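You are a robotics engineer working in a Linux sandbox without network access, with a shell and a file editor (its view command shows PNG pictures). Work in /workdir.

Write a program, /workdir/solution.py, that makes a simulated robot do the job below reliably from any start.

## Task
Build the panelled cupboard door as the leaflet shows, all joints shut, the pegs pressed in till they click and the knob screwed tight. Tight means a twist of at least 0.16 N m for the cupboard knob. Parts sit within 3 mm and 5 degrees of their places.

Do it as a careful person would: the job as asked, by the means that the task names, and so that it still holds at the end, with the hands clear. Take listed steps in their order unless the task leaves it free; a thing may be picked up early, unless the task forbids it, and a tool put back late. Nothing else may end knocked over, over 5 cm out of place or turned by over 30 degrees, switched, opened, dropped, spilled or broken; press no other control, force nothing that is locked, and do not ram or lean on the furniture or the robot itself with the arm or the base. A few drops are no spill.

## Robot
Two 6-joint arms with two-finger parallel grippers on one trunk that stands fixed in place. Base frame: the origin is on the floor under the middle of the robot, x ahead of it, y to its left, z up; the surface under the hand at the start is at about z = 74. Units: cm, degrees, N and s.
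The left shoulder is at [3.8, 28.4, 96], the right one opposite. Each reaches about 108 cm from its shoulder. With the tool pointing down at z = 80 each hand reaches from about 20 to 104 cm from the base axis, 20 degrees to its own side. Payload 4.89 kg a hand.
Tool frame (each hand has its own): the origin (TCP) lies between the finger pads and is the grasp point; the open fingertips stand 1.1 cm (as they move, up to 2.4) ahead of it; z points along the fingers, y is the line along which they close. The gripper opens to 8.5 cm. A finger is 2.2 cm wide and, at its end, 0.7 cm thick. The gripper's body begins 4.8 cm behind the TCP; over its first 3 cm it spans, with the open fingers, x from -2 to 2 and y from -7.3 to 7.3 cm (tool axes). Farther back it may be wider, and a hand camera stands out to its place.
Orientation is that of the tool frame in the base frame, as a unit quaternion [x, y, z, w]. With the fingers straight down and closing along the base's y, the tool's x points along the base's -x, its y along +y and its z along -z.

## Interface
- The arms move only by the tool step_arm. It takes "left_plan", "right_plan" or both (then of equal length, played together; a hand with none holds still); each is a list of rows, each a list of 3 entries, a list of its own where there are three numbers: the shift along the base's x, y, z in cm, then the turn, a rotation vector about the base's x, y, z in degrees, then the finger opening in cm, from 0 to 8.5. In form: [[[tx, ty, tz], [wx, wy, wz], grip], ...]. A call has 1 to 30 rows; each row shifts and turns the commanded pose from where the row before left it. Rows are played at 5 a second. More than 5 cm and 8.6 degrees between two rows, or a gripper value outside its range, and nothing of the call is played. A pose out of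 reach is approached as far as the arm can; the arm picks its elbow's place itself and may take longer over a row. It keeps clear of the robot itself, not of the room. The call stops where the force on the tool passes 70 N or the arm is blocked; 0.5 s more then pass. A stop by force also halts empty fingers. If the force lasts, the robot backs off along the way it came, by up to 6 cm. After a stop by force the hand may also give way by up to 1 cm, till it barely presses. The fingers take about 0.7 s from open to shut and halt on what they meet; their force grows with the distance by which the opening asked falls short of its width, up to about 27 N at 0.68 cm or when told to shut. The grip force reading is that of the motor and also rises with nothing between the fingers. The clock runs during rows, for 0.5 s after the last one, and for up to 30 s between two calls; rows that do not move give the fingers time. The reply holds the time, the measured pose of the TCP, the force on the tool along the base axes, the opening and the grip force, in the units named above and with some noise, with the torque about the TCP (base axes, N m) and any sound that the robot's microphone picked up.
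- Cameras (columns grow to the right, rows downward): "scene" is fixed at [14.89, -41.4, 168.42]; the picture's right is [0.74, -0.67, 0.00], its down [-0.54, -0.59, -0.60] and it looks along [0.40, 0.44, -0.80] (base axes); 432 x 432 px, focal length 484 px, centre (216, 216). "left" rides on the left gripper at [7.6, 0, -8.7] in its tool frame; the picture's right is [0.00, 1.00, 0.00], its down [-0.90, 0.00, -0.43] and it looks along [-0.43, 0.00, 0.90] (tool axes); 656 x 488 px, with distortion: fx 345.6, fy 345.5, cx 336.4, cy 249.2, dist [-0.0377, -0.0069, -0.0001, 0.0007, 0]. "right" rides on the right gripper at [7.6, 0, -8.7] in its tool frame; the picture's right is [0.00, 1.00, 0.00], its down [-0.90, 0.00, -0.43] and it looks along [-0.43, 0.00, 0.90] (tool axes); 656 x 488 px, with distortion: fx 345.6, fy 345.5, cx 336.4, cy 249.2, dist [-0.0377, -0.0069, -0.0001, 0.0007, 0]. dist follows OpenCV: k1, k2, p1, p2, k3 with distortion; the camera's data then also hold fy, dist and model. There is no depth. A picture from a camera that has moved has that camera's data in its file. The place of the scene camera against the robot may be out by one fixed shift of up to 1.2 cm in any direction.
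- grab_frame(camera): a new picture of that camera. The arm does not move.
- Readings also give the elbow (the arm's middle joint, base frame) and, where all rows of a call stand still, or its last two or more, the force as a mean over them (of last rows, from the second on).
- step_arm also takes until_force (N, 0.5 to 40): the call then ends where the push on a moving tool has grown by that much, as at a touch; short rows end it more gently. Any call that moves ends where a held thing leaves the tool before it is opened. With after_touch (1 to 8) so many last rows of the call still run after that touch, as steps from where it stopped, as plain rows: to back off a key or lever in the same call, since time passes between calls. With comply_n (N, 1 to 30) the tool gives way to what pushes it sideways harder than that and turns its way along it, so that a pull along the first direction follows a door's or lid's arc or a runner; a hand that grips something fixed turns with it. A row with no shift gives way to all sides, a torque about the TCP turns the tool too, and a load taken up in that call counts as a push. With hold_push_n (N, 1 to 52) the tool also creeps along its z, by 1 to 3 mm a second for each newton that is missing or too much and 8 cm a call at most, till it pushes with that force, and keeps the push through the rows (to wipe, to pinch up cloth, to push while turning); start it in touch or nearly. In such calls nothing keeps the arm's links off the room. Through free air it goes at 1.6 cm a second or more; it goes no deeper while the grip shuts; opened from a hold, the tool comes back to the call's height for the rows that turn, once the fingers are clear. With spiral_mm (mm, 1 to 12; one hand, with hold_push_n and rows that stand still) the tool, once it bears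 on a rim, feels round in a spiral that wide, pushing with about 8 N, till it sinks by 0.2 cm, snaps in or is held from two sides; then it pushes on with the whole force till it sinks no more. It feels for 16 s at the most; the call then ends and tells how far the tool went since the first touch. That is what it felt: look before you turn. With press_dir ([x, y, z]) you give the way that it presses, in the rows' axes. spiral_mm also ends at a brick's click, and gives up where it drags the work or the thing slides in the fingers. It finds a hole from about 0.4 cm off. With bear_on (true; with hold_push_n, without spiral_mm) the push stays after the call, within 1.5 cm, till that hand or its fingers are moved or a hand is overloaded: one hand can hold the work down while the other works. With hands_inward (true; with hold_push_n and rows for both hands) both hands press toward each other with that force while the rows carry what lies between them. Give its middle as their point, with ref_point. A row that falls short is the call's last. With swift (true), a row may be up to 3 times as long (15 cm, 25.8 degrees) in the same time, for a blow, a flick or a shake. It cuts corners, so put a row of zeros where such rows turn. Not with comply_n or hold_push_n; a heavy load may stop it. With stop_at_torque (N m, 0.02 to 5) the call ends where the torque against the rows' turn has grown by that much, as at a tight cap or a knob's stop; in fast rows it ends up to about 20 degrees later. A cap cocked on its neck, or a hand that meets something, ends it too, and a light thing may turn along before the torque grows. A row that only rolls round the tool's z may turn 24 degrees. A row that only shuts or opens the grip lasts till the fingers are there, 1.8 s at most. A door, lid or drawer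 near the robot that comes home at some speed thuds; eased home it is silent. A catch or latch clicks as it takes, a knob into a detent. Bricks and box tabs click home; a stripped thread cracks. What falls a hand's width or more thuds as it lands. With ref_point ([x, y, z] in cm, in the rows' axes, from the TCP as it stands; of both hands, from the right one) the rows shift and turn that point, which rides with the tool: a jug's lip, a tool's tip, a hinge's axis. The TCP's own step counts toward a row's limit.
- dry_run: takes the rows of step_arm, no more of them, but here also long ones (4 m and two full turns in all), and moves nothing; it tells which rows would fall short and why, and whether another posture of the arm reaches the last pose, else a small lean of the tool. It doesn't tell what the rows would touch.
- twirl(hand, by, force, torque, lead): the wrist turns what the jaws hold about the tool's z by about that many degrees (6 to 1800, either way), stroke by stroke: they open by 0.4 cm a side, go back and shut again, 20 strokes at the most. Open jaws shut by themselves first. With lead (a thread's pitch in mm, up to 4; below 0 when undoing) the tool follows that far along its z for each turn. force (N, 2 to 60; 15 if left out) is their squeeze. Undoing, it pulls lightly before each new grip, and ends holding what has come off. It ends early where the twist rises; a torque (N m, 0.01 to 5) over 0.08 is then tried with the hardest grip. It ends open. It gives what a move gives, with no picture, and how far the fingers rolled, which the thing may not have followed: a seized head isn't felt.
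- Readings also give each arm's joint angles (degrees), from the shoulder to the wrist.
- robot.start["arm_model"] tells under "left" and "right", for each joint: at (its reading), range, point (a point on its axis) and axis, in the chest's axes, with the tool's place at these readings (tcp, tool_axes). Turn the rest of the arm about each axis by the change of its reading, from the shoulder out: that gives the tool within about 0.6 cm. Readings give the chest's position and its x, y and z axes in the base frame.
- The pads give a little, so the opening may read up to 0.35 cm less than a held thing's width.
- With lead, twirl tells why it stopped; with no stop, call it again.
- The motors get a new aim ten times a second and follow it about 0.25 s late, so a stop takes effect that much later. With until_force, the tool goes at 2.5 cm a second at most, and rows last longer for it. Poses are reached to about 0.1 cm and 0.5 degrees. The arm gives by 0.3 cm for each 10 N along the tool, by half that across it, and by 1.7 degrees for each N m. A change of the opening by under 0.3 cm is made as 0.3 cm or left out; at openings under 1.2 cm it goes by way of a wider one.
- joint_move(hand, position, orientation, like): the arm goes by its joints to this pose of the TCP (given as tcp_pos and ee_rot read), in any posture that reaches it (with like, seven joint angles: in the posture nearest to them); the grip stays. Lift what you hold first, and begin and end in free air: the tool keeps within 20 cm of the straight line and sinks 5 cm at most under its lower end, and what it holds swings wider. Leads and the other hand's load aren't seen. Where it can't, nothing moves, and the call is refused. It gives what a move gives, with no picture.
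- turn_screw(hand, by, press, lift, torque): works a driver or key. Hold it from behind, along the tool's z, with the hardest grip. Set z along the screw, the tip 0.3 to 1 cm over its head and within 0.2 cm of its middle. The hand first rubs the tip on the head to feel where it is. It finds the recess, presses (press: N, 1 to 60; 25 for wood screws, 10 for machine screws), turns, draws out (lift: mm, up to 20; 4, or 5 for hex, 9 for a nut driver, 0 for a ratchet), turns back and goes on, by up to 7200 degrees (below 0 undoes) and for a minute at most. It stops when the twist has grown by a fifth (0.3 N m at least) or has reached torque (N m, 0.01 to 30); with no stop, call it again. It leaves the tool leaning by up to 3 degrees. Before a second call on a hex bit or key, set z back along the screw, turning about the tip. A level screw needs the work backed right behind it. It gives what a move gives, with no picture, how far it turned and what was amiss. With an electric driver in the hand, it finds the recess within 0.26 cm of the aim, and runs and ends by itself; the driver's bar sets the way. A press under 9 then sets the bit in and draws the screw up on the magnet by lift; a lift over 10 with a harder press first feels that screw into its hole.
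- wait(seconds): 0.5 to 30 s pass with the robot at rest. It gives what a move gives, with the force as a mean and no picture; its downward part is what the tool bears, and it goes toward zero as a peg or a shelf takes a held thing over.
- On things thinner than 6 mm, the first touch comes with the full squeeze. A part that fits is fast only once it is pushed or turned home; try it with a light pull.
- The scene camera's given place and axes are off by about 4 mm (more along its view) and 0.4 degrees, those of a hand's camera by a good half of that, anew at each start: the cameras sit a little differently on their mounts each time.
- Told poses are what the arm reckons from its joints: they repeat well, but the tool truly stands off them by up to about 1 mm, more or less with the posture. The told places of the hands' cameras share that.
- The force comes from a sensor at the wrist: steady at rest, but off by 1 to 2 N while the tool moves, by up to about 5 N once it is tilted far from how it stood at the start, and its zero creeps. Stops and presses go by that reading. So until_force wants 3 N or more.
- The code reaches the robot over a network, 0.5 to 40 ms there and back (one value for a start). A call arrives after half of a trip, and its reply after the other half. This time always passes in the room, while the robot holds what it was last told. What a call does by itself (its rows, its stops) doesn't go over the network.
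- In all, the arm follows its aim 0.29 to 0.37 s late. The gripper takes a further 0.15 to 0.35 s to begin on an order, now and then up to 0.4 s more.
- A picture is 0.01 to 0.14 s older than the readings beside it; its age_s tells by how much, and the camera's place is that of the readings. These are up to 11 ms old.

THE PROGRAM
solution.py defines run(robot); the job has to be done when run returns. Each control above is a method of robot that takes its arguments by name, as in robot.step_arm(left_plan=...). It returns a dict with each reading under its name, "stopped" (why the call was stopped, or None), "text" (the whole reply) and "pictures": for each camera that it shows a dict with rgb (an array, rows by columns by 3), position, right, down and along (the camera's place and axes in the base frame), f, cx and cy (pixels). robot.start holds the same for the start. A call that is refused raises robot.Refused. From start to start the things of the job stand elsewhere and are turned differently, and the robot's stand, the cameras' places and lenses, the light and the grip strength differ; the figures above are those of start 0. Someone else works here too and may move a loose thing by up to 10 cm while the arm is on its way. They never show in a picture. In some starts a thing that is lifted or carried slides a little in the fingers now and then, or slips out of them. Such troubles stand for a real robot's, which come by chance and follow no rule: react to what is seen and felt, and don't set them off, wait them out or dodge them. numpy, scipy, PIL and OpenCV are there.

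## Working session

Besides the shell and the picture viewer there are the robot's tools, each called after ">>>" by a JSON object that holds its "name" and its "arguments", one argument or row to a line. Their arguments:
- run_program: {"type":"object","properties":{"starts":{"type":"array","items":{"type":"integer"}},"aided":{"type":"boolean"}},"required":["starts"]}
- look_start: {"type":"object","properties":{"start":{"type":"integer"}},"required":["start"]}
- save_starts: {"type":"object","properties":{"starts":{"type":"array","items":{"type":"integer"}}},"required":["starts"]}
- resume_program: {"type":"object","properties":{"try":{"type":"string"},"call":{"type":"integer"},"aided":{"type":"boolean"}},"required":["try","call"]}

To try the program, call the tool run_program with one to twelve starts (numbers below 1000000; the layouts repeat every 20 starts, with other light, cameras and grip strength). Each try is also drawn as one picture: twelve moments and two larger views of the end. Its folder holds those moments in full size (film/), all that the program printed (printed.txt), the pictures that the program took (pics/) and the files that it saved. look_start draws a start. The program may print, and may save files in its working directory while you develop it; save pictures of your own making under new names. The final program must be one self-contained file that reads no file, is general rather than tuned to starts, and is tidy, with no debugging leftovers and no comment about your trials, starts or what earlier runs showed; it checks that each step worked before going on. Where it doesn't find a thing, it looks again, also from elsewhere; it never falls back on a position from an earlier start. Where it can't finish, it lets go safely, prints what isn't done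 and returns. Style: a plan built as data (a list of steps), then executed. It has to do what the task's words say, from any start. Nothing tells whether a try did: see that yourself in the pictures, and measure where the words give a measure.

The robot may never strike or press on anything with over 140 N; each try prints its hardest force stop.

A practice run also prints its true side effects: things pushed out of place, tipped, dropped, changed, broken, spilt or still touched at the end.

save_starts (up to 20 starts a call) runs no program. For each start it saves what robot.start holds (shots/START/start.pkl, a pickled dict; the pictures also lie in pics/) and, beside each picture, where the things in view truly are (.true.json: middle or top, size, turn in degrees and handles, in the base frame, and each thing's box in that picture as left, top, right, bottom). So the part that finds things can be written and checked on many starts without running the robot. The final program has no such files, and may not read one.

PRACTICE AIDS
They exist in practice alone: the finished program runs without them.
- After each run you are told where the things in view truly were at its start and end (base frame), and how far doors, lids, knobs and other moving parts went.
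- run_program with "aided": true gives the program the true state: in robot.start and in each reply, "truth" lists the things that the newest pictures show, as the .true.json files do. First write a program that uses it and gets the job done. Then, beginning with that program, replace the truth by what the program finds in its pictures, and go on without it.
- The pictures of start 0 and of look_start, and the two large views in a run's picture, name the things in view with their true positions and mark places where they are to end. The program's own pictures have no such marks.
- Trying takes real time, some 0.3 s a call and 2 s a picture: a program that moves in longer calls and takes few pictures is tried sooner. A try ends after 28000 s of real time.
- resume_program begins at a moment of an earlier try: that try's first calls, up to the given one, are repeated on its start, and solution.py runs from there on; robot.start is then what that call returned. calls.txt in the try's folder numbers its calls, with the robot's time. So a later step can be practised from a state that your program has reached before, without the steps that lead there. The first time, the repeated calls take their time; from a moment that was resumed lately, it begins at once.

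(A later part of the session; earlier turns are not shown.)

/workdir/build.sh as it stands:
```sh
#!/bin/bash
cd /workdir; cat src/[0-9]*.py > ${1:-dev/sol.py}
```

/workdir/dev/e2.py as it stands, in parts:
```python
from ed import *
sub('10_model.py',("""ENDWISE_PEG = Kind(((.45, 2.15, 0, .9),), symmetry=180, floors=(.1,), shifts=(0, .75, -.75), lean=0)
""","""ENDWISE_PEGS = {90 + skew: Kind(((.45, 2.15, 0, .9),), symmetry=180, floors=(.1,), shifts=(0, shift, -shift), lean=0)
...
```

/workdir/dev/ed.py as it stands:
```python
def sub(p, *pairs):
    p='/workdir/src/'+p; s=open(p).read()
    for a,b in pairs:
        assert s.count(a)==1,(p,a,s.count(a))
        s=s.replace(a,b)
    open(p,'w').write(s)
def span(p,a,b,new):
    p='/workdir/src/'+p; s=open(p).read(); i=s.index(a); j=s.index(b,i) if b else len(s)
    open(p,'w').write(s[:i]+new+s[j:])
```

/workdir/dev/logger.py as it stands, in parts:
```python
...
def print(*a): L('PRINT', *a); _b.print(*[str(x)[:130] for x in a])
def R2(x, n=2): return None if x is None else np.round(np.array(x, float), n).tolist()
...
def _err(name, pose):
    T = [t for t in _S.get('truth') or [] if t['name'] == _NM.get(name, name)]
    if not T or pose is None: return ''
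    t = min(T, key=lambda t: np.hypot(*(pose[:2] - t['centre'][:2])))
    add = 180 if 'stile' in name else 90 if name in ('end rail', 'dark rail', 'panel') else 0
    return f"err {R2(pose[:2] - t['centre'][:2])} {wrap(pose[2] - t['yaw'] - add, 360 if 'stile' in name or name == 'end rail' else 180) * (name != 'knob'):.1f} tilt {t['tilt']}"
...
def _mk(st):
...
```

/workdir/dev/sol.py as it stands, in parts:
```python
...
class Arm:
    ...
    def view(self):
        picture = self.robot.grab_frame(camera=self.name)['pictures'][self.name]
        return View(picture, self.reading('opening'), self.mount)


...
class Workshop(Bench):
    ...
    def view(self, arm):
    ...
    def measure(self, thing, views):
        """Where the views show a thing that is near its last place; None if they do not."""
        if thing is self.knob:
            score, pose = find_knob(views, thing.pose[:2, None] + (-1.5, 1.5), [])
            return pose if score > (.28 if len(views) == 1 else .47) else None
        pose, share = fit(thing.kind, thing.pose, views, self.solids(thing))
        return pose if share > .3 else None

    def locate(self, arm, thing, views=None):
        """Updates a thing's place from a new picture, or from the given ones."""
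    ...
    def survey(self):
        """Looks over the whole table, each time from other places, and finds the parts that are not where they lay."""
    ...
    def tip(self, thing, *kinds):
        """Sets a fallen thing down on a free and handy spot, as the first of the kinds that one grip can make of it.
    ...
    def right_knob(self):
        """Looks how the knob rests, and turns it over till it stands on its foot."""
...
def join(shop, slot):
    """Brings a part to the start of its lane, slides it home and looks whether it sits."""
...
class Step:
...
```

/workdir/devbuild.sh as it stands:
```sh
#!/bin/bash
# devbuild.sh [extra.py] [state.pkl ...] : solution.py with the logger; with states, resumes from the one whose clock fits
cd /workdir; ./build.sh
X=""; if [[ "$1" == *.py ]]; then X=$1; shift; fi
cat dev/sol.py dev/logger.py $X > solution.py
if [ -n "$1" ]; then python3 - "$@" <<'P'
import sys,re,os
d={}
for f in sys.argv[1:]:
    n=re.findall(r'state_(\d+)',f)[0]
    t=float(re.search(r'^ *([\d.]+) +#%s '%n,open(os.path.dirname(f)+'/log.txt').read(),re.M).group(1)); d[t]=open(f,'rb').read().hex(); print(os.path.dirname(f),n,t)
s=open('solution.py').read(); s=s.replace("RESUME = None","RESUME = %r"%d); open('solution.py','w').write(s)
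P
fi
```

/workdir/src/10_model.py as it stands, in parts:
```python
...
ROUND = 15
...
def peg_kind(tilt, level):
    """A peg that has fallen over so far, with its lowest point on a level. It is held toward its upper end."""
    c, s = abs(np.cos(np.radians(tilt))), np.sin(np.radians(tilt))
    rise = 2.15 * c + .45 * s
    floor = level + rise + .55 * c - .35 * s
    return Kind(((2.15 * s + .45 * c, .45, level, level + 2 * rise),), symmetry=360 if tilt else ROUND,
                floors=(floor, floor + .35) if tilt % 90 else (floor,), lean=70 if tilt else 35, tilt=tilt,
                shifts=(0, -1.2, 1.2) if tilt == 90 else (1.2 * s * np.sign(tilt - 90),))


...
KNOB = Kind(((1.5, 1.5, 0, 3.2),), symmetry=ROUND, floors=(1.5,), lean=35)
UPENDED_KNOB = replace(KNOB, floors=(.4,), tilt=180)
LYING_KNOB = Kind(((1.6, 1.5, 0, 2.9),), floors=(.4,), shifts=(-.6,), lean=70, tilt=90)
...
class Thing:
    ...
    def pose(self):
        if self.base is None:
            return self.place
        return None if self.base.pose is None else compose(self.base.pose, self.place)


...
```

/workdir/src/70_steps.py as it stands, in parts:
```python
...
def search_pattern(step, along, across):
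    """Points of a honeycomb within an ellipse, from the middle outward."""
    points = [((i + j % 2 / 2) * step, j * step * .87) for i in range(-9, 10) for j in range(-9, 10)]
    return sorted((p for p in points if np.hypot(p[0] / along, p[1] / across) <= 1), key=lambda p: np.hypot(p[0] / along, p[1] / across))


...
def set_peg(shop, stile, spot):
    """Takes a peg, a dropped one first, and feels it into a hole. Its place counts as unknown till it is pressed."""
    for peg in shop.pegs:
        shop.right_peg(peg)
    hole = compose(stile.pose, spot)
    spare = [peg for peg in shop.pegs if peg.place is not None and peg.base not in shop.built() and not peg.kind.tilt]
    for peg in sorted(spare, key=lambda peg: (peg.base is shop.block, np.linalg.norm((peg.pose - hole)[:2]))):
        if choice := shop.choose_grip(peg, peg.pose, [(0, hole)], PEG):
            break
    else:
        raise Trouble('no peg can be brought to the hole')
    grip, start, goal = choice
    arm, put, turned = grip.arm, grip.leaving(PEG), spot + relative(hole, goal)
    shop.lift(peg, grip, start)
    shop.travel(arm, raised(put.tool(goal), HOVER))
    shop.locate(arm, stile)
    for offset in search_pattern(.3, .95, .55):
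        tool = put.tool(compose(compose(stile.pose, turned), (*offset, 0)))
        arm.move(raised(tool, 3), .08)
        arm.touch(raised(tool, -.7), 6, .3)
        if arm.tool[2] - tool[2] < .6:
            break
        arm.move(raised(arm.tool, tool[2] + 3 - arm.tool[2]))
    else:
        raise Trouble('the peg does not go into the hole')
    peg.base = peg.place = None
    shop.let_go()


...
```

```bash
cd /workdir && grep -E 'STEP|PRINT|fitpeg|tipped|grasp|measure hinge|lift' runs/035_start75/log.txt | grep -v 'level 0.8' | cut -c1-170 | head -34; echo; grep -E 'STEP|PRINT|fitpeg|tipped|grasp' runs/036_start78/log.txt | grep -v 'belief 0.[0-5]' | cut -c1-170 | head -22; echo;  grep -E 'STEP|PRINT|fitpeg|tipped|grasp' runs/037_start77/log.txt | grep -v 'belief 0.[0-5]' | cut -c1-170 | head -12
```

```text
   0.0 STEP left peg of the hinge stile
 630.8   #2 grasp l p[81.6, 10.57, 84.46] y-86.1 l19.7 F[0.7, 0.1, 0.1] g2.49   
 633.6   #3 grasp l p[81.58, 10.57, 79.38] y-85.7 l20.1 F[0.8, -0.1, 0.4] g2.44 {'until_force': 6}  
 635.0   #4 grasp l p[81.59, 10.58, 79.45] y-85.7 l20.1 F[0.7, 0.6, 2.6] g0.0   
 635.0 PRINT left peg of the hinge stile: the fingers shut to 0.0 cm, which is not the peg
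 661.1 measure hinge stile [84.61, 6.01, 90.18] -> [84.52, 6.05, 90.11] q0.93 err [0.02, 0.15] 0.1 tilt 0
 665.6 measure hinge stile [84.52, 6.05, 90.11] -> [84.59, 5.98, 90.2] q0.88 err [0.09, 0.08] 0.2 tilt 0
 679.8 fitpeg 3 [81.7, 10.0] belief 1.18 tilt 103.0 level 1.88 [81.7, 10.0, -85.9] err [-0.03, 0.17] z 76.6 tilt 102
 740.1 STEP left peg of the hinge stile
 751.3   #67 grasp l p[81.79, 8.8, 84.38] y-86.0 l0.3 F[0.1, -0.2, 0.0] g2.49   
 754.0   #68 grasp l p[81.78, 8.8, 79.34] y-85.5 l0.1 F[0.7, -0.3, 0.0] g2.49 {'until_force': 6}  
 755.4   #69 grasp l p[81.76, 8.78, 79.26] y-85.5 l-0.2 F[0.1, -0.5, -0.3] g0.0   
 755.4 PRINT left peg of the hinge stile: the fingers shut to 0.0 cm, which is not the peg
 779.5 measure hinge stile [84.59, 5.98, 90.2] -> [84.57, 6.06, 90.14] q0.89 err [0.07, 0.16] 0.1 tilt 0
 783.5 measure hinge stile [84.57, 6.06, 90.14] -> [84.62, 5.94, 90.21] q0.88 err [0.12, 0.04] 0.2 tilt 0
 797.7 fitpeg 3 [81.7, 10.0] belief 1.02 tilt 90.0 level 1.75 [81.7, 10.3, -84.6] err [0.08, 0.09] z 76.2 tilt 90
 858.0 STEP left peg of the hinge stile
 858.0 tipped peg False 90 [81.68, 10.29, -84.58]
 863.5   #131 grasp r p[82.44, -20.01, 85.11] y92.9 l-30.0 F[2.0, -0.4, 1.7] g2.49   
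 866.1   #132 grasp r p[82.41, -20.01, 80.16] y92.9 l-30.0 F[1.8, -0.4, 2.0] g2.49 {'until_force': 6}  
 867.3   #133 grasp r p[82.41, -20.0, 80.17] y92.8 l-30.2 F[2.0, -0.4, 2.2] g0.87   
 867.3 grasped peg right -0.0 0 -30 3.5 1.6
 868.7   #134 lift r p[82.43, -19.97, 86.66] y92.9 l-30.0 F[2.0, -0.5, 1.2] g0.87   
 879.3 measure hinge stile [84.62, 5.94, 90.21] -> None q0.00 
 879.3 PRINT left peg of the hinge stile: the hinge stile is not seen where it lay
 920.7 measure hinge stile [84.62, 5.94, 90.21] -> [84.54, 6.04, 90.08] q0.89 err [0.04, 0.14] 0.1 tilt 0
 924.4 measure hinge stile [84.54, 6.04, 90.08] -> [84.57, 6.05, 89.7] q0.88 err [0.07, 0.15] -0.3 tilt 0
 933.7 fitpeg 3 [81.7, 10.3] belief 1.05 tilt 90.0 level 1.75 [81.7, 10.3, -84.5] err [0.08, 0.11] z 76.2 tilt 90
 947.4 fitpeg 3 [82.5, -20.9] belief 1.1 tilt 90.0 level 2.0 [81.7, -22.1, 72.8] err [0.01, 0.05] z 76.4 tilt 90
 994.1 STEP left peg of the hinge stile
 994.1 tipped peg False 90 [81.68, 10.31, -84.53]
1000.4   #206 grasp r p[81.49, -22.79, 83.74] y72.9 l24.8 F[-1.1, 0.7, -0.7] g1.4   
1003.0   #207 grasp r p[81.51, -22.78, 78.76] y72.9 l24.8 F[-1.2, 0.5, -0.8] g1.4 {'until_force': 6}  
1004.1   #208 grasp r p[81.52, -22.78, 78.76] y72.9 l24.8 F[-0.9, 0.4, -0.8] g0.87   

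   0.0 STEP right peg of the knob stile
1273.7 PRINT right peg of the knob stile: no peg can be brought to the hole
1314.8 fitpeg 3 [77.6, 4.5] belief 0.65 tilt 90.0 level 0.0 [78.7, 4.1, 92.4] err [4.91, 2.4] z 76.5 tilt 0
1341.3 fitpeg 3 [77.3, -9.2] belief 0.63 tilt 90.0 level 1.8 [78.6, -8.9, -90.4] err [0.69, 2.7] z 76.5 tilt 119
1450.2 fitpeg 3 [76.8, -11.5] belief 0.88 tilt 121.0 level 1.19 [77.9, -11.8, -174.7] err [-0.05, -0.17] z 76.5 tilt 119
1450.2 STEP right peg of the knob stile
1457.1   #99 grasp r p[77.29, -11.87, 84.65] y5.2 l-15.0 F[-0.2, 0.4, -0.3] g2.56   
1459.9   #100 grasp r p[77.27, -11.87, 79.53] y5.7 l-14.7 F[0.3, 0.5, -0.6] g2.56 {'until_force': 6}  
1461.3   #101 grasp r p[77.33, -11.82, 79.84] y5.7 l-14.6 F[0.4, 0.5, 5.1] g0.0   
1461.3 PRINT right peg of the knob stile: the fingers shut to 0.0 cm, which is not the peg
1525.4 fitpeg 3 [77.6, 3.8] belief 0.62 tilt 90.0 level 0.0 [78.7, 3.7, 91.9] err [4.95, 2.0] z 76.5 tilt 0
1579.4 fitpeg 3 [77.3, -9.7] belief 0.63 tilt 90.0 level 1.8 [78.6, -9.4, -89.2] err [0.67, 2.51] z 76.5 tilt 119
1715.0 fitpeg 3 [76.1, -12.0] belief 0.69 tilt 107.0 level 1.2 [77.7, -12.0, -178.0] err [-0.16, -0.07] z 76.5 tilt 119
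1715.0 STEP right peg of the knob stile
1720.6   #234 grasp r p[77.07, -12.08, 84.01] y1.7 l-14.7 F[0.3, 0.3, -0.2] g2.49   
1721.7   #235 grasp r p[77.11, -11.94, 84.05] y2.2 l-15.3 F[0.0, 0.2, -0.2] g2.49   
1724.3   #236 grasp r p[77.08, -12.1, 79.05] y2.2 l-14.8 F[0.1, 0.3, -0.1] g2.49 {'until_force': 6}  
1725.7   #237 grasp r p[77.08, -12.08, 79.07] y2.2 l-14.8 F[0.4, 0.1, 0.0] g0.87   
1725.7 grasped peg right 1.1493971237278493 180 -15 2.426194697645116 1.6
1740.5 tipped peg True 90 [49.33, -40.5, 0.0]
1750.4 fitpeg 3 [49.3, -40.5] belief 1.22 tilt 90.0 level 0.0 [49.4, -40.5, -0.1] err [0.0, -0.04] z 74.5 tilt 90
1756.9   #251 grasp r p[48.83, -40.58, 81.74] y-0.2 l19.9 F[0.6, 1.1, 1.3] g2.49   

   0.0 STEP right peg of the knob stile
1609.1 PRINT right peg of the knob stile: no peg can be brought to the hole
1655.9 fitpeg 3 [82.6, -17.2] belief 1.11 tilt 90.0 level 0.0 [82.6, -17.1, 105.7] err [-0.18, -0.04] z 74.4 tilt 90
1655.9 STEP right peg of the knob stile
1655.9 tipped peg False 90 [82.62, -17.14, 105.7]
1655.9 tipped peg False 0 [82.62, -17.14, 195.7]
1655.9 tipped peg False 0 [82.62, -17.14, 203.7]
1655.9 tipped peg False 0 [82.62, -17.14, 187.7]
1655.9 tipped peg False 0 [82.62, -17.14, 211.7]
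1655.9 tipped peg False 0 [82.62, -17.14, 179.7]
1655.9 tipped peg False 0 [82.62, -17.14, 219.7]
1655.9 tipped peg False 0 [82.62, -17.14, 171.7]
```

```bash
cd /workdir && grep -c 'PRINT.*peg of.*stile is not seen' runs/0{22,31,32}_start*/log.txt | grep -v ':0'; python3 - <<'E'
import re,glob
q=[]
for f in glob.glob('/workdir/runs/0[23][12]_start*/log.txt'):
    L=open(f).read().split('\n'); lean=None
    for i,l in enumerate(L):
        if ' set_peg ' in l and i+2<len(L) and ' pic ' in L[i+1] and 'measure' in L[i+2]:
            m=re.search(r' y(\S+) l(\S+)',l); q.append((float(re.search(r' q(\S+)',L[i+2])[1]),float(m[1]),float(m[2]),f[14:25]))
q.sort(); print(len(q),q[:12])
E
grep -n -B6 'None q0.00' runs/035_start75/log.txt | cut -c1-150; ls runs/035_start75/pics | grep png | awk -F_ '$1>=134 && $1<=140 || $1>=490 && $1<=496'
```

```text
62 [(0.49, 45.0, -0.2, '022_start40'), (0.58, 14.8, 0.3, '022_start45'), (0.6, 14.8, 0.1, '022_start58'), (0.6, 14.9, -0.1, '022_start40'), (0.61, 14.8, 0.0, '022_start53'), (0.61, 14.8, 0.1, '022_start56'), (0.61, 14.8, 0.5, '022_start53'), (0.61, 14.9, -0.1, '022_start55'), (0.61, 14.9, -0.0, '022_start58'), (0.61, 15.1, 0.0, '022_start40'), (0.61, 15.1, 0.0, '022_start56'), (0.61, 15.1, 0.3, '022_start53')]
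166- 867.3 grasped peg right -0.0 0 -30 3.5 1.6
167- 868.7   #134 lift r p[82.43, -19.97, 86.66] y92.9 l-30.0 F[2.0, -0.5, 1.2] g0.87   
168- 870.7   #135 set_peg r p[65.49, -19.97, 86.63] y92.9 l-29.5 F[2.1, -0.4, 1.6] g0.87   
169- 877.3   #136 set_peg r p[65.47, 17.77, 86.65] y-119.6 l-30.1 F[-1.2, 0.3, -1.3] g0.87   
170- 879.3   #137 set_peg r p[83.4, 17.55, 86.61] y-120.0 l-30.3 F[-1.3, 0.8, -1.1] g0.87   
171- 879.3   #138 pic right
172: 879.3 measure hinge stile [84.62, 5.94, 90.21] -> None q0.00 
490_right.png
492_right.png
494_right.png
496_right.png
```

```bash
cd /workdir && cp runs/035_start75/pics/494_right.png view/a.png; python3 - <<'E'
import re,glob
q=[]
for f in glob.glob('/workdir/runs/03[12]_start*/log.txt'):
    L=open(f).read().split('\n'); last=None
    for i,l in enumerate(L):
        if ' pic ' in l and i+1<len(L) and 'measure' in L[i+1] and 'stile' in L[i+1] and re.search('set_peg|_slipping',L[i-1]):
            m=re.search(r' y(\S+) l(\S+)',L[i-1]); q.append((float(re.search(r' q(\S+)',L[i+1])[1]),float(m[1]),float(m[2]),f[14:25]))
q.sort(); print(len(q),q[:12])
E
```

```text
805 [(0.0, 89.9, -0.1, '031_start69'), (0.07, -10.0, -9.9, '032_start60'), (0.35, 0.3, -0.2, '032_start60'), (0.36, -0.1, 0.1, '032_start65'), (0.37, 0.7, 0.0, '032_start65'), (0.38, -15.3, 0.3, '031_start61'), (0.38, 0.6, 0.2, '031_start72'), (0.4, 0.1, 0.0, '032_start60'), (0.4, 0.3, -0.2, '032_start60'), (0.42, -0.1, -0.3, '032_start65'), (0.42, -0.1, 0.0, '031_start62'), (0.42, -0.1, 0.2, '031_start62')]
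```

View /workdir/view/a.png

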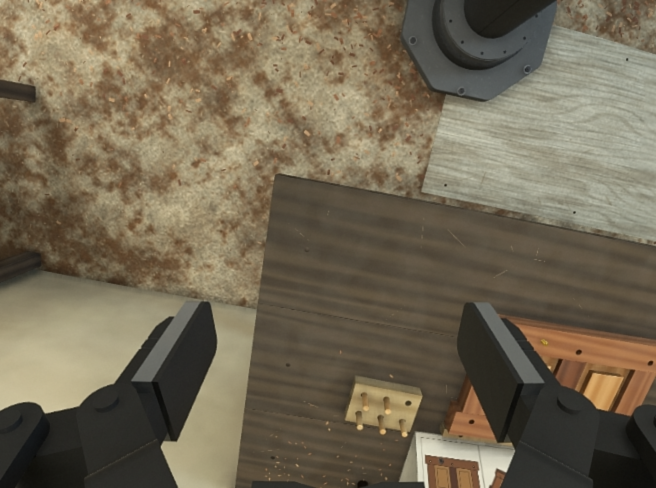

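```bash
cd /workdir && python3 - <<'E'
import glob,json,re,cv2,numpy as np
ims=[]
for run,key in (('035_start75','None q0.00'),('031_start69','None q0.00'),('032_start60','None q0.07')):
    log=open(f'runs/{run}/log.txt').read(); L=log.split('\n')
    i=next(i for i,l in enumerate(L) if key in l and 'stile' in l and 'set_peg' in L[i-2]+L[i-3] or key in l and '_slipping' in L[i-2]); print('\n'.join(x[:150] for x in L[i-2:i+2]))
    after=sum(' pic ' in l for l in L[i:])
    fs=sorted((f for f in glob.glob(f'runs/{run}/pics/*.png') if '/000_' not in f),key=lambda f:int(f.split('/')[-1].split('_')[0]))
    ims.append(cv2.resize(cv2.imread(fs[-after-1]),(492,366)))
cv2.imwrite('view/a.png',np.hstack(ims))
E
```

```text
 879.3   #137 set_peg r p[83.4, 17.55, 86.61] y-120.0 l-30.3 F[-1.3, 0.8, -1.1] g0.87   
 879.3   #138 pic right
 879.3 measure hinge stile [84.62, 5.94, 90.21] -> None q0.00 
 879.3 PRINT left peg of the hinge stile: the hinge stile is not seen where it lay
 470.1   #265 _slipping r p[62.86, 3.58, 84.77] y89.9 l-0.1 F[-0.1, -0.2, 0.4] g8.52   
 470.1   #266 pic right
 470.1 measure knob stile [62.78, 7.09, -90.16] -> None q0.00 
 470.1 PRINT knob stile: the knob stile is not seen where it lay
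 152.6   #95 _slipping r p[57.0, -41.96, 109.99] y-10.0 l-9.9 F[-0.1, -0.4, -0.5] g8.51   
 152.6   #96 pic right
 152.6 measure hinge stile [66.2, 3.66, 136.21] -> None q0.07 
 152.6 measure knob stile [77.91, -35.62, -8.27] -> [77.82, -35.64, -8.19] q0.84 err [0.02, 0.06] -0.2 tilt 0
```

View /workdir/view/a.png

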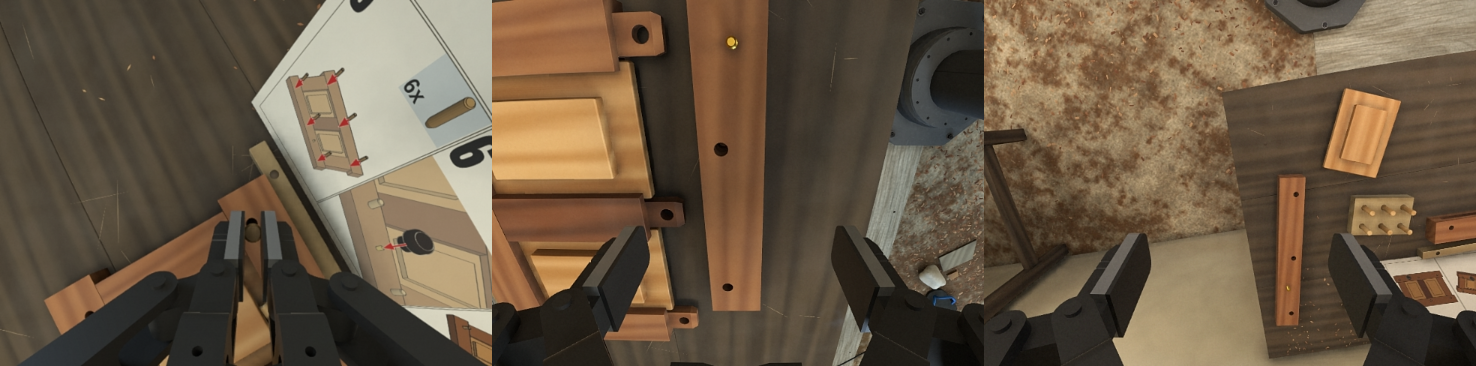

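```bash
cd /workdir/dev && python3 - <<'E'
from ed import *
sub('10_model.py',("floors=(floor, floor + .35) if tilt % 90 else (floor,), lean=70 if tilt else 35, tilt=tilt,\n","floors=(floor - .2, floor, floor + .15, floor + .3) if tilt % 90 else (floor,),\n                lean=70 if tilt else 35, tilt=tilt,\n"))
sub('70_steps.py',("""    shop.locate(arm, stile)
    for offset in search_pattern(.3, .95, .55):""","""    if (seen := shop.measure(stile, [shop.view(arm)])) is not None:
        stile.place = seen
    for offset in search_pattern(.3, .95, .55):"""))
E
cat > exp_tip.py <<'E'

def upset(shop):
    knob = shop.knob
    shop.right_knob()
    knob.kind = UPENDED_KNOB; shop.tip(knob, replace(LYING_KNOB, symmetry=ROUND)); knob.kind = LYING_KNOB
    if int(abs(shop.batten.pose[0]) * 1000) % 3:
        shop.tip(knob, KNOB)
    knob.place = None; shop.survey(); L('knob', R2(knob.pose), _S['share'], _err('knob', knob.pose))
def exp(shop):
    shop.right_knob()
PLAN = PLAN[:4] + [_mk(Step('upset', upset)), _mk(Step('exp', exp))]
E
cd ..; ./devbuild.sh dev/exp_tip.py
```

```text
(no output)
```

>>> {"name": "run_program", "arguments": {
  "starts": [60,61,64,65,67,68],
  "aided": true
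}}

```text
start 60: the program ran to its end; ended at 259 s after 143 calls; force stops 0; side effects: none; picture: runs/038_start60/film.png
truly, at the start (base frame, cm): hinge stile middle [66.2, 3.6, 75.3], turned -44.0 degrees; knob stile middle [77.8, -35.7, 75.9], turned 172.0 degrees; end rail middle [53.2, 44.4, 75.3], turned -160.0 degrees; dark middle rail middle [68.7, 46.3, 75.3], turned 14.0 degrees; end rail middle [60.1, 26.5, 75.3], turned 104.0 degrees; raised panel middle [82.0, 42.6, 75.3], turned -178.0 degrees; raised panel middle [57.3, -20.9, 75.3], turned -111.0 degrees; joint peg middle [71.5, -14.1, 76.9], turned -99.0 degrees; joint peg middle [70.9, -17.7, 76.9], turned -99.0 degrees; joint peg middle [70.3, -21.2, 76.9], turned -99.0 degrees; joint peg middle [75.0, -14.7, 76.9], turned -99.0 degrees; joint peg middle [74.5, -18.3, 76.9], turned -99.0 degrees; joint peg middle [73.9, -21.8, 76.9], turned -99.0 degrees; cupboard knob middle [91.9, -24.3, 75.6], turned -133.0 degrees; joint peg block middle [72.7, -18.0, 75.0], turned -99.0 degrees
truly, at the end (base frame, cm): hinge stile middle [66.2, 3.6, 75.3], turned -44.0 degrees; knob stile middle [77.8, -35.7, 75.9], turned 172.0 degrees; end rail middle [53.2, 44.4, 75.3], turned -160.0 degrees; dark middle rail middle [68.7, 46.3, 75.3], turned 14.0 degrees; end rail middle [60.1, 26.5, 75.3], turned 104.0 degrees; raised panel middle [82.0, 42.6, 75.3], turned -178.0 degrees; raised panel middle [57.3, -20.9, 75.3], turned -111.0 degrees; joint peg middle [71.5, -14.1, 76.9], turned -99.0 degrees; joint peg middle [70.9, -17.7, 76.9], turned -99.0 degrees; joint peg middle [70.3, -21.2, 76.9], turned -99.0 degrees; joint peg middle [75.0, -14.7, 76.9], turned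 -99.0 degrees; joint peg middle [74.5, -18.3, 76.9], turned -99.0 degrees; joint peg middle [73.9, -21.8, 76.9], turned -99.0 degrees; cupboard knob middle [57.3, -38.3, 75.6], turned 163.0 degrees
The door is built.

start 61: the program ran to its end; ended at 304 s after 166 calls; force stops 0; side effects: none; picture: runs/038_start61/film.png
truly, at the start (base frame, cm): hinge stile middle [82.0, 13.3, 75.3], turned -97.0 degrees; knob stile middle [84.2, -28.6, 75.9], turned 9.0 degrees; end rail middle [63.7, 32.1, 75.3], turned -135.0 degrees; dark middle rail middle [60.4, 52.5, 75.3], turned 171.0 degrees; end rail middle [77.8, 56.7, 75.3], turned -128.0 degrees; raised panel middle [80.8, 40.8, 75.3], turned 175.0 degrees; raised panel middle [66.5, 13.9, 75.3], turned 52.0 degrees; joint peg middle [64.3, -3.8, 76.9], turned -68.0 degrees; joint peg middle [65.7, -7.1, 76.9], turned -68.0 degrees; joint peg middle [67.1, -10.4, 76.9], turned -68.0 degrees; joint peg middle [67.7, -2.4, 76.9], turned -68.0 degrees; joint peg middle [69.0, -5.7, 76.9], turned -68.0 degrees; joint peg middle [70.4, -9.1, 76.9], turned -68.0 degrees; cupboard knob middle [62.1, -22.6, 75.6], turned 146.0 degrees; joint peg block middle [67.4, -6.4, 75.0], turned -68.0 degrees
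truly, at the end (base frame, cm): hinge stile middle [82.0, 13.3, 75.3], turned -97.0 degrees; knob stile middle [84.2, -28.6, 75.9], turned 9.0 degrees; end rail middle [63.7, 32.1, 75.3], turned -135.0 degrees; dark middle rail middle [60.4, 52.5, 75.3], turned 171.0 degrees; end rail middle [77.8, 56.7, 75.3], turned -128.0 degrees; raised panel middle [80.8, 40.8, 75.3], turned 175.0 degrees; raised panel middle [66.5, 13.9, 75.3], turned 52.0 degrees; joint peg middle [64.3, -3.8, 76.9], turned -68.0 degrees; joint peg middle [65.7, -7.1, 76.9], turned -68.0 degrees; joint peg middle [67.1, -10.4, 76.9], turned -68.0 degrees; joint peg middle [67.7, -2.4, 76.9], turned -68.0 degrees; joint peg middle [69.0, -5.7, 76.9], turned -68.0 degrees; joint peg middle [70.4, -9.1, 76.9], turned -68.0 degrees; cupboard knob middle [56.2, -25.4, 75.6], turned 93.0 degrees
exp: the knob is not seen where it lay
The door is built.

start 64: the program ran to its end; ended at 203 s after 116 calls; force stops 0; side effects: none; picture: runs/038_start64/film.png
truly, at the start (base frame, cm): hinge stile middle [77.8, 9.7, 75.3], turned -91.0 degrees; knob stile middle [71.5, -27.9, 75.9], turned 10.0 degrees; end rail middle [62.5, 15.1, 75.3], turned 71.0 degrees; dark middle rail middle [70.4, 30.6, 75.3], turned 4.0 degrees; end rail middle [59.8, 53.5, 75.3], turned -122.0 degrees; raised panel middle [82.0, 47.5, 75.3], turned -97.0 degrees; raised panel middle [64.4, -1.9, 75.3], turned 78.0 degrees; joint peg middle [68.6, -12.4, 76.9], turned -86.0 degrees; joint peg middle [68.9, -16.0, 76.9], turned -86.0 degrees; joint peg middle [69.2, -19.5, 76.9], turned -86.0 degrees; joint peg middle [72.2, -12.1, 76.9], turned -86.0 degrees; joint peg middle [72.5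, -15.7, 76.9], turned -86.0 degrees; joint peg middle [72.7, -19.3, 76.9], turned -86.0 degrees; cupboard knob middle [53.6, -17.3, 75.6], turned 33.0 degrees; joint peg block middle [70.7, -15.8, 75.0], turned -86.0 degrees
truly, at the end (base frame, cm): hinge stile middle [77.8, 9.7, 75.3], turned -91.0 degrees; knob stile middle [71.5, -27.9, 75.9], turned 10.0 degrees; end rail middle [62.5, 15.1, 75.3], turned 71.0 degrees; dark middle rail middle [70.4, 30.6, 75.3], turned 4.0 degrees; end rail middle [59.8, 53.5, 75.3], turned -122.0 degrees; raised panel middle [82.0, 47.5, 75.3], turned -97.0 degrees; raised panel middle [64.4, -1.9, 75.3], turned 78.0 degrees; joint peg middle [68.6, -12.4, 76.9], turned -86.0 degrees; joint peg middle [68.9, -16.0, 76.9], turned -86.0 degrees; joint peg middle [69.2, -19.5, 76.9], turned -86.0 degrees; joint peg middle [72.2, -12.1, 76.9], turned -86.0 degrees; joint peg middle [72.5, -15.7, 76.9], turned -86.0 degrees; joint peg middle [72.7, -19.3, 76.9], turned -86.0 degrees; cupboard knob middle [51.2, -24.3, 75.6], turned -109.0 degrees
The door is built.

start 65: the program ran to its end; ended at 263 s after 139 calls; force stops 0; side effects: none; picture: runs/038_start65/film.png
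truly, at the start (base frame, cm): hinge stile middle [69.4, -3.0, 75.3], turned -90.0 degrees; knob stile middle [62.3, -44.6, 75.9], turned -174.0 degrees; end rail middle [50.8, 10.2, 75.3], turned 52.0 degrees; dark middle rail middle [55.9, 30.0, 75.3], turned -89.0 degrees; end rail middle [49.7, 38.8, 75.3], turned 74.0 degrees; raised panel middle [54.9, -8.6, 75.3], turned 57.0 degrees; raised panel middle [47.0, -27.6, 75.3], turned 166.0 degrees; joint peg middle [57.3, -29.4, 76.9], turned -55.0 degrees; joint peg middle [59.4, -32.3, 76.9], turned -55.0 degrees; joint peg middle [61.4, -35.3, 76.9], turned -55.0 degrees; joint peg middle [60.3, -27.3, 76.9], turned -55.0 degrees; joint peg middle [62.4, -30.3, 76.9], turned -55.0 degrees; joint peg middle [64.4, -33.2, 76.9], turned -55.0 degrees; cupboard knob middle [75.6, -28.5, 75.6], turned -130.0 degrees; joint peg block middle [60.9, -31.3, 75.0], turned -55.0 degrees; door leaflet middle [83.9, -3.0, 87.3], turned -90.0 degrees
truly, at the end (base frame, cm): hinge stile middle [69.4, -3.0, 75.3], turned -90.0 degrees; knob stile middle [62.3, -44.6, 75.9], turned -174.0 degrees; end rail middle [50.8, 10.2, 75.3], turned 52.0 degrees; dark middle rail middle [55.9, 30.0, 75.3], turned -89.0 degrees; end rail middle [49.7, 38.8, 75.3], turned 74.0 degrees; raised panel middle [54.9, -8.6, 75.3], turned 57.0 degrees; raised panel middle [47.0, -27.6, 75.3], turned 166.0 degrees; joint peg middle [57.3, -29.4, 76.9], turned -55.0 degrees; joint peg middle [59.4, -32.3, 76.9], turned -55.0 degrees; joint peg middle [61.4, -35.3, 76.9], turned -55.0 degrees; joint peg middle [60.3, -27.3, 76.9], turned -55.0 degrees; joint peg middle [62.4, -30.3, 76.9], turned -55.0 degrees; joint peg middle [64.4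, -33.2, 76.9], turned -55.0 degrees; cupboard knob middle [71.2, -36.3, 75.6], turned 109.0 degrees; joint peg block middle [60.9, -31.3, 75.0], turned -55.0 degrees
The door is built.

start 67: the program ran to its end; ended at 262 s after 138 calls; force stops 0; side effects: none; picture: runs/038_start67/film.png
truly, at the start (base frame, cm): hinge stile middle [82.1, 4.9, 75.3], turned -91.0 degrees; knob stile middle [71.3, -42.8, 75.9], turned -176.0 degrees; end rail middle [73.9, 36.5, 75.3], turned -83.0 degrees; dark middle rail middle [65.9, 26.6, 75.3], turned 68.0 degrees; end rail middle [67.3, 9.1, 75.3], turned 51.0 degrees; raised panel middle [93.9, 40.4, 75.3], turned 175.0 degrees; raised panel middle [66.0, -27.9, 75.3], turned -15.0 degrees; joint peg middle [79.3, -16.3, 76.9], turned -84.0 degrees; joint peg middle [79.7, -19.9, 76.9], turned -84.0 degrees; joint peg middle [80.1, -23.5, 76.9], turned -84.0 degrees; joint peg middle [82.9, -15.9, 76.9], turned -84.0 degrees; joint peg middle [83.3, -19.5, 76.9], turned -84.0 degrees; joint peg middle [83.6, -23.1, 76.9], turned -84.0 degrees; cupboard knob middle [71.2, -2.4, 75.6], turned 166.0 degrees; joint peg block middle [81.5, -19.7, 75.0], turned -84.0 degrees; door leaflet middle [99.6, 3.2, 87.3], turned -89.0 degrees
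truly, at the end (base frame, cm): hinge stile middle [82.1, 4.9, 75.3], turned -91.0 degrees; knob stile middle [71.3, -42.8, 75.9], turned -176.0 degrees; end rail middle [73.9, 36.5, 75.3], turned -83.0 degrees; dark middle rail middle [65.9, 26.6, 75.3], turned 68.0 degrees; end rail middle [67.3, 9.1, 75.3], turned 51.0 degrees; raised panel middle [93.9, 40.4, 75.3], turned 175.0 degrees; raised panel middle [66.0, -27.9, 75.3], turned -15.0 degrees; joint peg middle [79.3, -16.3, 76.9], turned -84.0 degrees; joint peg middle [79.7, -19.9, 76.9], turned -84.0 degrees; joint peg middle [82.9, -15.9, 76.9], turned -84.0 degrees; cupboard knob middle [57.7, -21.9, 75.6], turned 155.0 degrees
The door is built.

start 68: the program ran to its end; ended at 261 s after 139 calls; force stops 0; side effects: none; picture: runs/038_start68/film.png
truly, at the start (base frame, cm): hinge stile middle [58.6, 3.3, 75.3], turned -178.0 degrees; knob stile middle [59.6, -42.1, 75.9], turned 175.0 degrees; end rail middle [55.0, 17.5, 75.3], turned -143.0 degrees; dark middle rail middle [55.1, 30.6, 75.3], turned 85.0 degrees; end rail middle [58.9, 45.9, 75.3], turned 116.0 degrees; raised panel middle [82.2, 35.0, 75.3], turned -45.0 degrees; raised panel middle [54.0, -28.7, 75.3], turned 88.0 degrees; joint peg middle [71.9, -22.4, 76.9], turned -115.0 degrees; joint peg middle [70.4, -25.7, 76.9], turned -115.0 degrees; joint peg middle [68.9, -29.0, 76.9], turned -115.0 degrees; joint peg middle [75.1, -23.9, 76.9], turned -115.0 degrees; joint peg middle [73.6, -27.2, 76.9], turned -115.0 degrees; joint peg middle [72.2, -30.5, 76.9], turned -115.0 degrees; cupboard knob middle [49.8, -11.0, 75.6], turned -148.0 degrees; joint peg block middle [72.0, -26.5, 75.0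], turned -115.0 degrees; door leaflet middle [88.9, 2.0, 87.3], turned -90.0 degrees
truly, at the end (base frame, cm): knob stile middle [59.6, -42.1, 75.9], turned 175.0 degrees; end rail middle [55.0, 17.5, 75.3], turned -143.0 degrees; dark middle rail middle [55.1, 30.6, 75.3], turned 85.0 degrees; end rail middle [58.9, 45.9, 75.3], turned 116.0 degrees; raised panel middle [82.2, 35.0, 75.3], turned -45.0 degrees; raised panel middle [54.0, -28.7, 75.3], turned 88.0 degrees; joint peg middle [71.9, -22.4, 76.9], turned -115.0 degrees; joint peg middle [70.4, -25.7, 76.9], turned -115.0 degrees; joint peg middle [68.9, -29.0, 76.9], turned -115.0 degrees; joint peg middle [75.1, -23.9, 76.9], turned -115.0 degrees; cupboard knob middle [46.4, 40.6, 75.6], turned -63.0 degrees; joint peg block middle [72.0, -26.5, 75.0], turned -115.0 degrees
The door is built.
```

```bash
cd /workdir && for s in 60 61 64 65 67 68; do echo == $s; grep -E 'STEP (upset|exp)|PRINT|attitude|tipped| knob \[' runs/038_start$s/log.txt | sed -n '/upset/,$p' | cut -c1-140; done
```

```text
== 60
 109.2 STEP upset
 116.5 attitude 0.51 up [91.88, -24.29, 0.0] err [-0.02, 0.01] -0.0 tilt 0
 150.0 tipped knob True 90 [57.33, -38.17, 315.0]
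 173.2 tipped knob True 0 [57.33, -38.17, 315.0]
 194.2 knob [57.43, -38.12, 0.0] 0.5134941192913252 err [0.13, 0.08] 0.0 tilt 180
 194.2 STEP exp
 201.8 attitude 0.44 upended [57.27, -38.28, 0.0] err [-0.03, -0.08] 0.0 tilt 180
 225.2 tipped knob True 90 [57.33, -38.17, 315.0]
 228.5 attitude 0.34 lying [57.09, -38.57, 320.0] err [-0.01, -0.27] -0.0 tilt 90
 251.0 tipped knob True 0 [57.33, -38.17, 315.0]
 254.3 attitude 0.56 up [57.25, -38.25, 0.0] err [-0.05, 0.05] 0.0 tilt 0
 259.4 PRINT The door is built.
== 61
 108.6 STEP upset
 115.2 attitude 0.56 up [62.23, -22.66, 0.0] err [0.13, -0.06] 0.0 tilt 0
 138.2 tipped knob True 90 [56.17, -25.5, 15.0]
 158.6 knob [56.32, -24.95, 0.0] 0.48976793826338433 err [0.12, 0.55] 0.0 tilt 90
 158.6 STEP exp
 166.4 attitude 0.44 lying [56.32, -25.59, 192.0] err [0.12, -0.09] 0.0 tilt 90
 208.8 tipped knob True 0 [56.17, -25.5, 210.0]
 217.0 attitude 0.08 lying [54.65, -25.42, 0.0] err [-6.65, -4.02] -0.0 tilt 180
 217.0 PRINT exp: the knob is not seen where it lay
 240.0 measure knob [56.17, -25.5, 210.0] -> None q0.12 
 240.0 STEP exp
 248.6 attitude 0.58 upended [61.45, -21.52, 0.0] err [0.15, -0.12] -0.0 tilt 180
 270.9 tipped knob True 90 [56.17, -25.5, 15.0]
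 273.8 attitude 0.49 lying [56.49, -26.06, 16.0] err [0.09, -0.06] -0.0 tilt 90
 295.6 tipped knob True 0 [56.17, -25.5, 15.0]
 298.5 attitude 0.58 up [56.33, -25.5, 0.0] err [0.13, -0.1] 0.0 tilt 0
 303.8 PRINT The door is built.
== 64
 107.4 STEP upset
 114.0 attitude 0.53 up [53.79, -17.33, 0.0] err [0.19, -0.03] -0.0 tilt 0
 137.3 tipped knob True 90 [51.17, -24.5, 60.0]
 158.7 knob [50.77, -24.05, 0.0] 0.5033277195680479 err [-0.23, 0.45] 0.0 tilt 90
 158.7 STEP exp
 166.3 attitude 0.47 lying [51.09, -24.53, 240.0] err [0.09, -0.03] 0.0 tilt 90
 194.1 tipped knob True 0 [51.17, -24.5, 60.0]
 197.6 attitude 0.5 up [51.25, -24.42, 0.0] err [0.05, -0.12] -0.0 tilt 0
 202.9 PRINT The door is built.
== 65
 109.3 STEP upset
 116.4 attitude 0.33 up [75.57, -28.58, 0.0] err [-0.03, -0.08] -0.0 tilt 0
 140.7 tipped knob True 90 [72.67, -36.5, 90.0]
 164.0 tipped knob True 0 [71.17, -36.5, 90.0]
 186.2 knob [71.02, -36.55, 0.0] 0.4744492608404692 err [-0.08, -0.05] 0.0 tilt 180
 186.2 STEP exp
 194.2 attitude 0.44 upended [71.1, -36.47, 0.0] err [-0.0, 0.03] 0.0 tilt 180
 222.8 tipped knob True 90 [72.67, -36.5, 105.0]
 227.2 attitude 0.38 lying [72.67, -36.5, 104.0] err [-0.03, 0.0] 0.0 tilt 90
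 253.2 tipped knob True 0 [71.17, -36.5, 90.0]
 257.3 attitude 0.47 up [71.17, -36.34, 0.0] err [-0.03, -0.04] 0.0 tilt 0
 263.0 PRINT The door is built.
== 67
 110.6 STEP upset
 118.6 attitude 0.46 up [71.27, -2.4, 0.0] err [0.07, 0.0] 0.0 tilt 0
 143.6 tipped knob True 90 [57.67, -22.0, 90.0]
 167.5 tipped knob True 0 [57.67, -22.0, 90.0]
 189.6 knob [57.52, -22.05, 0.0] 0.5106996106603989 err [-0.08, -0.05] 0.0 tilt 180
 189.6 STEP exp
 197.7 attitude 0.58 upended [57.6, -21.97, 0.0] err [-0.0, 0.03] 0.0 tilt 180
 222.3 tipped knob True 90 [57.67, -22.0, 90.0]
 226.4 attitude 0.35 lying [57.59, -22.0, 88.0] err [-0.11, 0.0] 0.0 tilt 90
 252.2 tipped knob True 0 [57.67, -22.0, 90.0]
 256.3 attitude 0.43 up [57.67, -21.92, 0.0] err [-0.03, -0.02] 0.0 tilt 0
 262.0 PRINT The door is built.
== 68
 108.2 STEP upset
 115.1 attitude 0.56 up [49.73, -11.03, 0.0] err [-0.07, -0.03] -0.0 tilt 0
 147.9 tipped knob True 90 [46.33, 37.5, 105.0]
 170.5 tipped knob True 0 [46.33, 40.5, 105.0]
 192.5 knob [46.38, 40.6, 0.0] 0.6065628425503816 err [0.08, 0.0] -0.0 tilt 180
 192.5 STEP exp
 199.7 attitude 0.54 upended [46.3, 40.6, 0.0] err [0.0, 0.0] -0.0 tilt 180
 221.9 tipped knob True 90 [46.33, 40.5, 120.0]
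 226.6 attitude 0.5 lying [46.09, 40.42, 120.0] err [-0.11, 0.02] -0.0 tilt 90
 251.6 tipped knob True 0 [46.33, 40.5, 105.0]
 255.9 attitude 0.54 up [46.33, 40.58, 0.0] err [-0.07, -0.02] 0.0 tilt 0
 260.7 PRINT The door is built.
```

```bash
cd /workdir && ./build.sh && awk 'length>120 {print FILENAME":"FNR": "$0}' src/*.py; python3 - <<'E'
import ast,re,collections
s=open('/workdir/dev/sol.py').read(); t=ast.parse(s)
names=collections.Counter(re.findall(r'[A-Za-z_]\w*',s))
for n in ast.walk(t):
    if isinstance(n,(ast.FunctionDef,ast.ClassDef)) and names[n.name]<2: print('unused def',n.name)
    if isinstance(n,ast.FunctionDef):
        st={x.id for x in ast.walk(n) if isinstance(x,ast.Name) and isinstance(x.ctx,ast.Store)}|{a.arg for a in n.args.args}
        ld={x.id for x in ast.walk(n) if isinstance(x,ast.Name) and isinstance(x.ctx,ast.Load)}
        if st-ld-{'_','self'}: print(n.name,st-ld-{'_','self'})
for n in t.body:
    if isinstance(n,ast.Assign):
        for x in ast.walk(n.targets[0]):
            if isinstance(x,ast.Name) and names[x.id]<2: print('unused',x.id)
E
```

```text
src/20_view.py:46:         links = np.vstack([corners((-2, 2), (half - .2, half + 2.6), (tip - 3.9,)), corners((-2, 2), (1.2, 8), (-6.2,))])
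src/30_find.py:33:                 total, seen = (cv2.filter2D(layer, -1, kernel, borderType=cv2.BORDER_CONSTANT) for layer in (likeness, self.shown))
src/35_fit.py:161:             signs += [drop(light, rim + ways * .3, rim - ways * .15), drop(warmth, rim + ways * .7, feet + ways * .8 + (0, 0, 3))]
src/35_fit.py:202:     flank = np.array([(1.6, 0, 2), (1.6, 1, 1.5), (.2, 1, 1.5), (0, 1.47, 1.5), (-1.2, 1.47, 1.5), (-1.6, 1.1, 1.5), (-1.6, 0, 2.4)])
src/35_fit.py:213:                        + [(2.15, .44, angle) for angle in (50, 90, 130)] + [(-2, .33, -20), (-2.15, .27, -90), (-2, .33, 200)])
src/35_fit.py:227:         points = middles + axes * along + radius * (c * side + s * squash * ahead) / np.sqrt(c * c + s * s * squash + 1e-4)
src/35_fit.py:236:     return (np.exp(-.5 * (((tints - (.55, .07, .2)) / (.45, .065, .085)) ** 2).sum(-1)) * shown).sum(0) / (shown.sum(0) + .3)
src/35_fit.py:242:     return np.min([*flanks, ends + .1], 0) + peg_colour(views, pegs[:, :1] + pegs[:, 1:] * [[-.8], [.5], [1.9]]).mean(1) / 2
src/40_arm.py:66:         return np.array([*self.reading('tcp_pos'), yaw, np.degrees(np.arctan2(pointing @ turn(yaw)[:, 0], -pointing[2]))])
src/50_bench.py:52:         self.things = [self.batten, self.hinge, self.knob_stile, Thing('panel', PANEL), Thing('panel', PANEL), self.block,
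src/50_bench.py:80:         return [(thing.kind, thing.pose) for thing in self.things + self.pegs if thing.pose is not None and thing not in skip]
src/50_bench.py:84:         gaps = [self.table[0, 1] + 3 - points[:, 0], (points @ self.leaflet.equations[:, :3].T + self.leaflet.equations[:, 3]).max(1)]
src/50_bench.py:114:         ends = [(0, pose) for pose in alike(kind, start)], [(cost, pose) for cost, goal in goals for pose in alike(after, goal)]
src/50_bench.py:142:         """A clear tool pose, turned like the flat pose, that has it at the aim in the tool frame; None if there is none."""
src/50_bench.py:166:         return Kind(((x + slot.lane / 2 + margin, y + margin, 0, THICK),)), compose(self.door, (slot.place[0] - slot.lane / 2, slot.place[1], 0))
src/50_bench.py:188:             costs = np.linalg.norm(places - near[:2], axis=1) / 8 + 2 * np.maximum(3 - gap, 0) + np.maximum(places[:, 0] - 75, 0) / 3
src/60_handling.py:98:             pose, share = max((fit(kind, pose + (0, 0, flip), views, solids) for flip in (0, 180)), key=lambda found: found[1])
src/60_handling.py:209:             spots = list(itertools.islice((spot for spot in spots if self.choose_grip(thing, spot[1], [(0, onward)], **limits)), 16))
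src/60_handling.py:220:                 self.park(min(others, key=lambda other: outside(other.kind, to_local(other.pose, to_world(thing.pose, rim(thing.kind)))).min()))
src/60_handling.py:232:                  for near in corners((50, 65), (-40, -25, 25, 40), (0,)) for _, spot in self.free_spots(thing, near)[:1]]
src/60_handling.py:286:         """Looks whether the loose pegs are where they were, and searches the likeliest places for those that are not."""
src/60_handling.py:300:             if peg.place is None or not peg.kind.tilt or not (self.tip(peg, STANDING_PEG, LYING_PEG) or self.take_endwise(peg)):
src/70_steps.py:28:     mount = calibrate(views, [(thing.kind, thing.pose) for thing in parts if np.linalg.norm(thing.pose[:2] - (x, y)) < 22])
src/70_steps.py:122:             raise Trouble(f'the knob stile stays {np.hypot(*off[:2]):.1f} cm and {abs(off[2]):.1f} degrees off its place')
src/70_steps.py:129:         arm.play([STILL] * 5 + [(-off[1] / 5 * left, STILL[1])] * 5 + [STILL] * 3, hold_push_n=15, press_dir=list(ahead))
src/70_steps.py:136:     return sorted((p for p in points if np.hypot(p[0] / along, p[1] / across) <= 1), key=lambda p: np.hypot(p[0] / along, p[1] / across))
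src/70_steps.py:144:         if peg.place is not None and not peg.kind.tilt and np.linalg.norm((peg.pose - compose(stile.pose, spot))[:2]) < .5:
```

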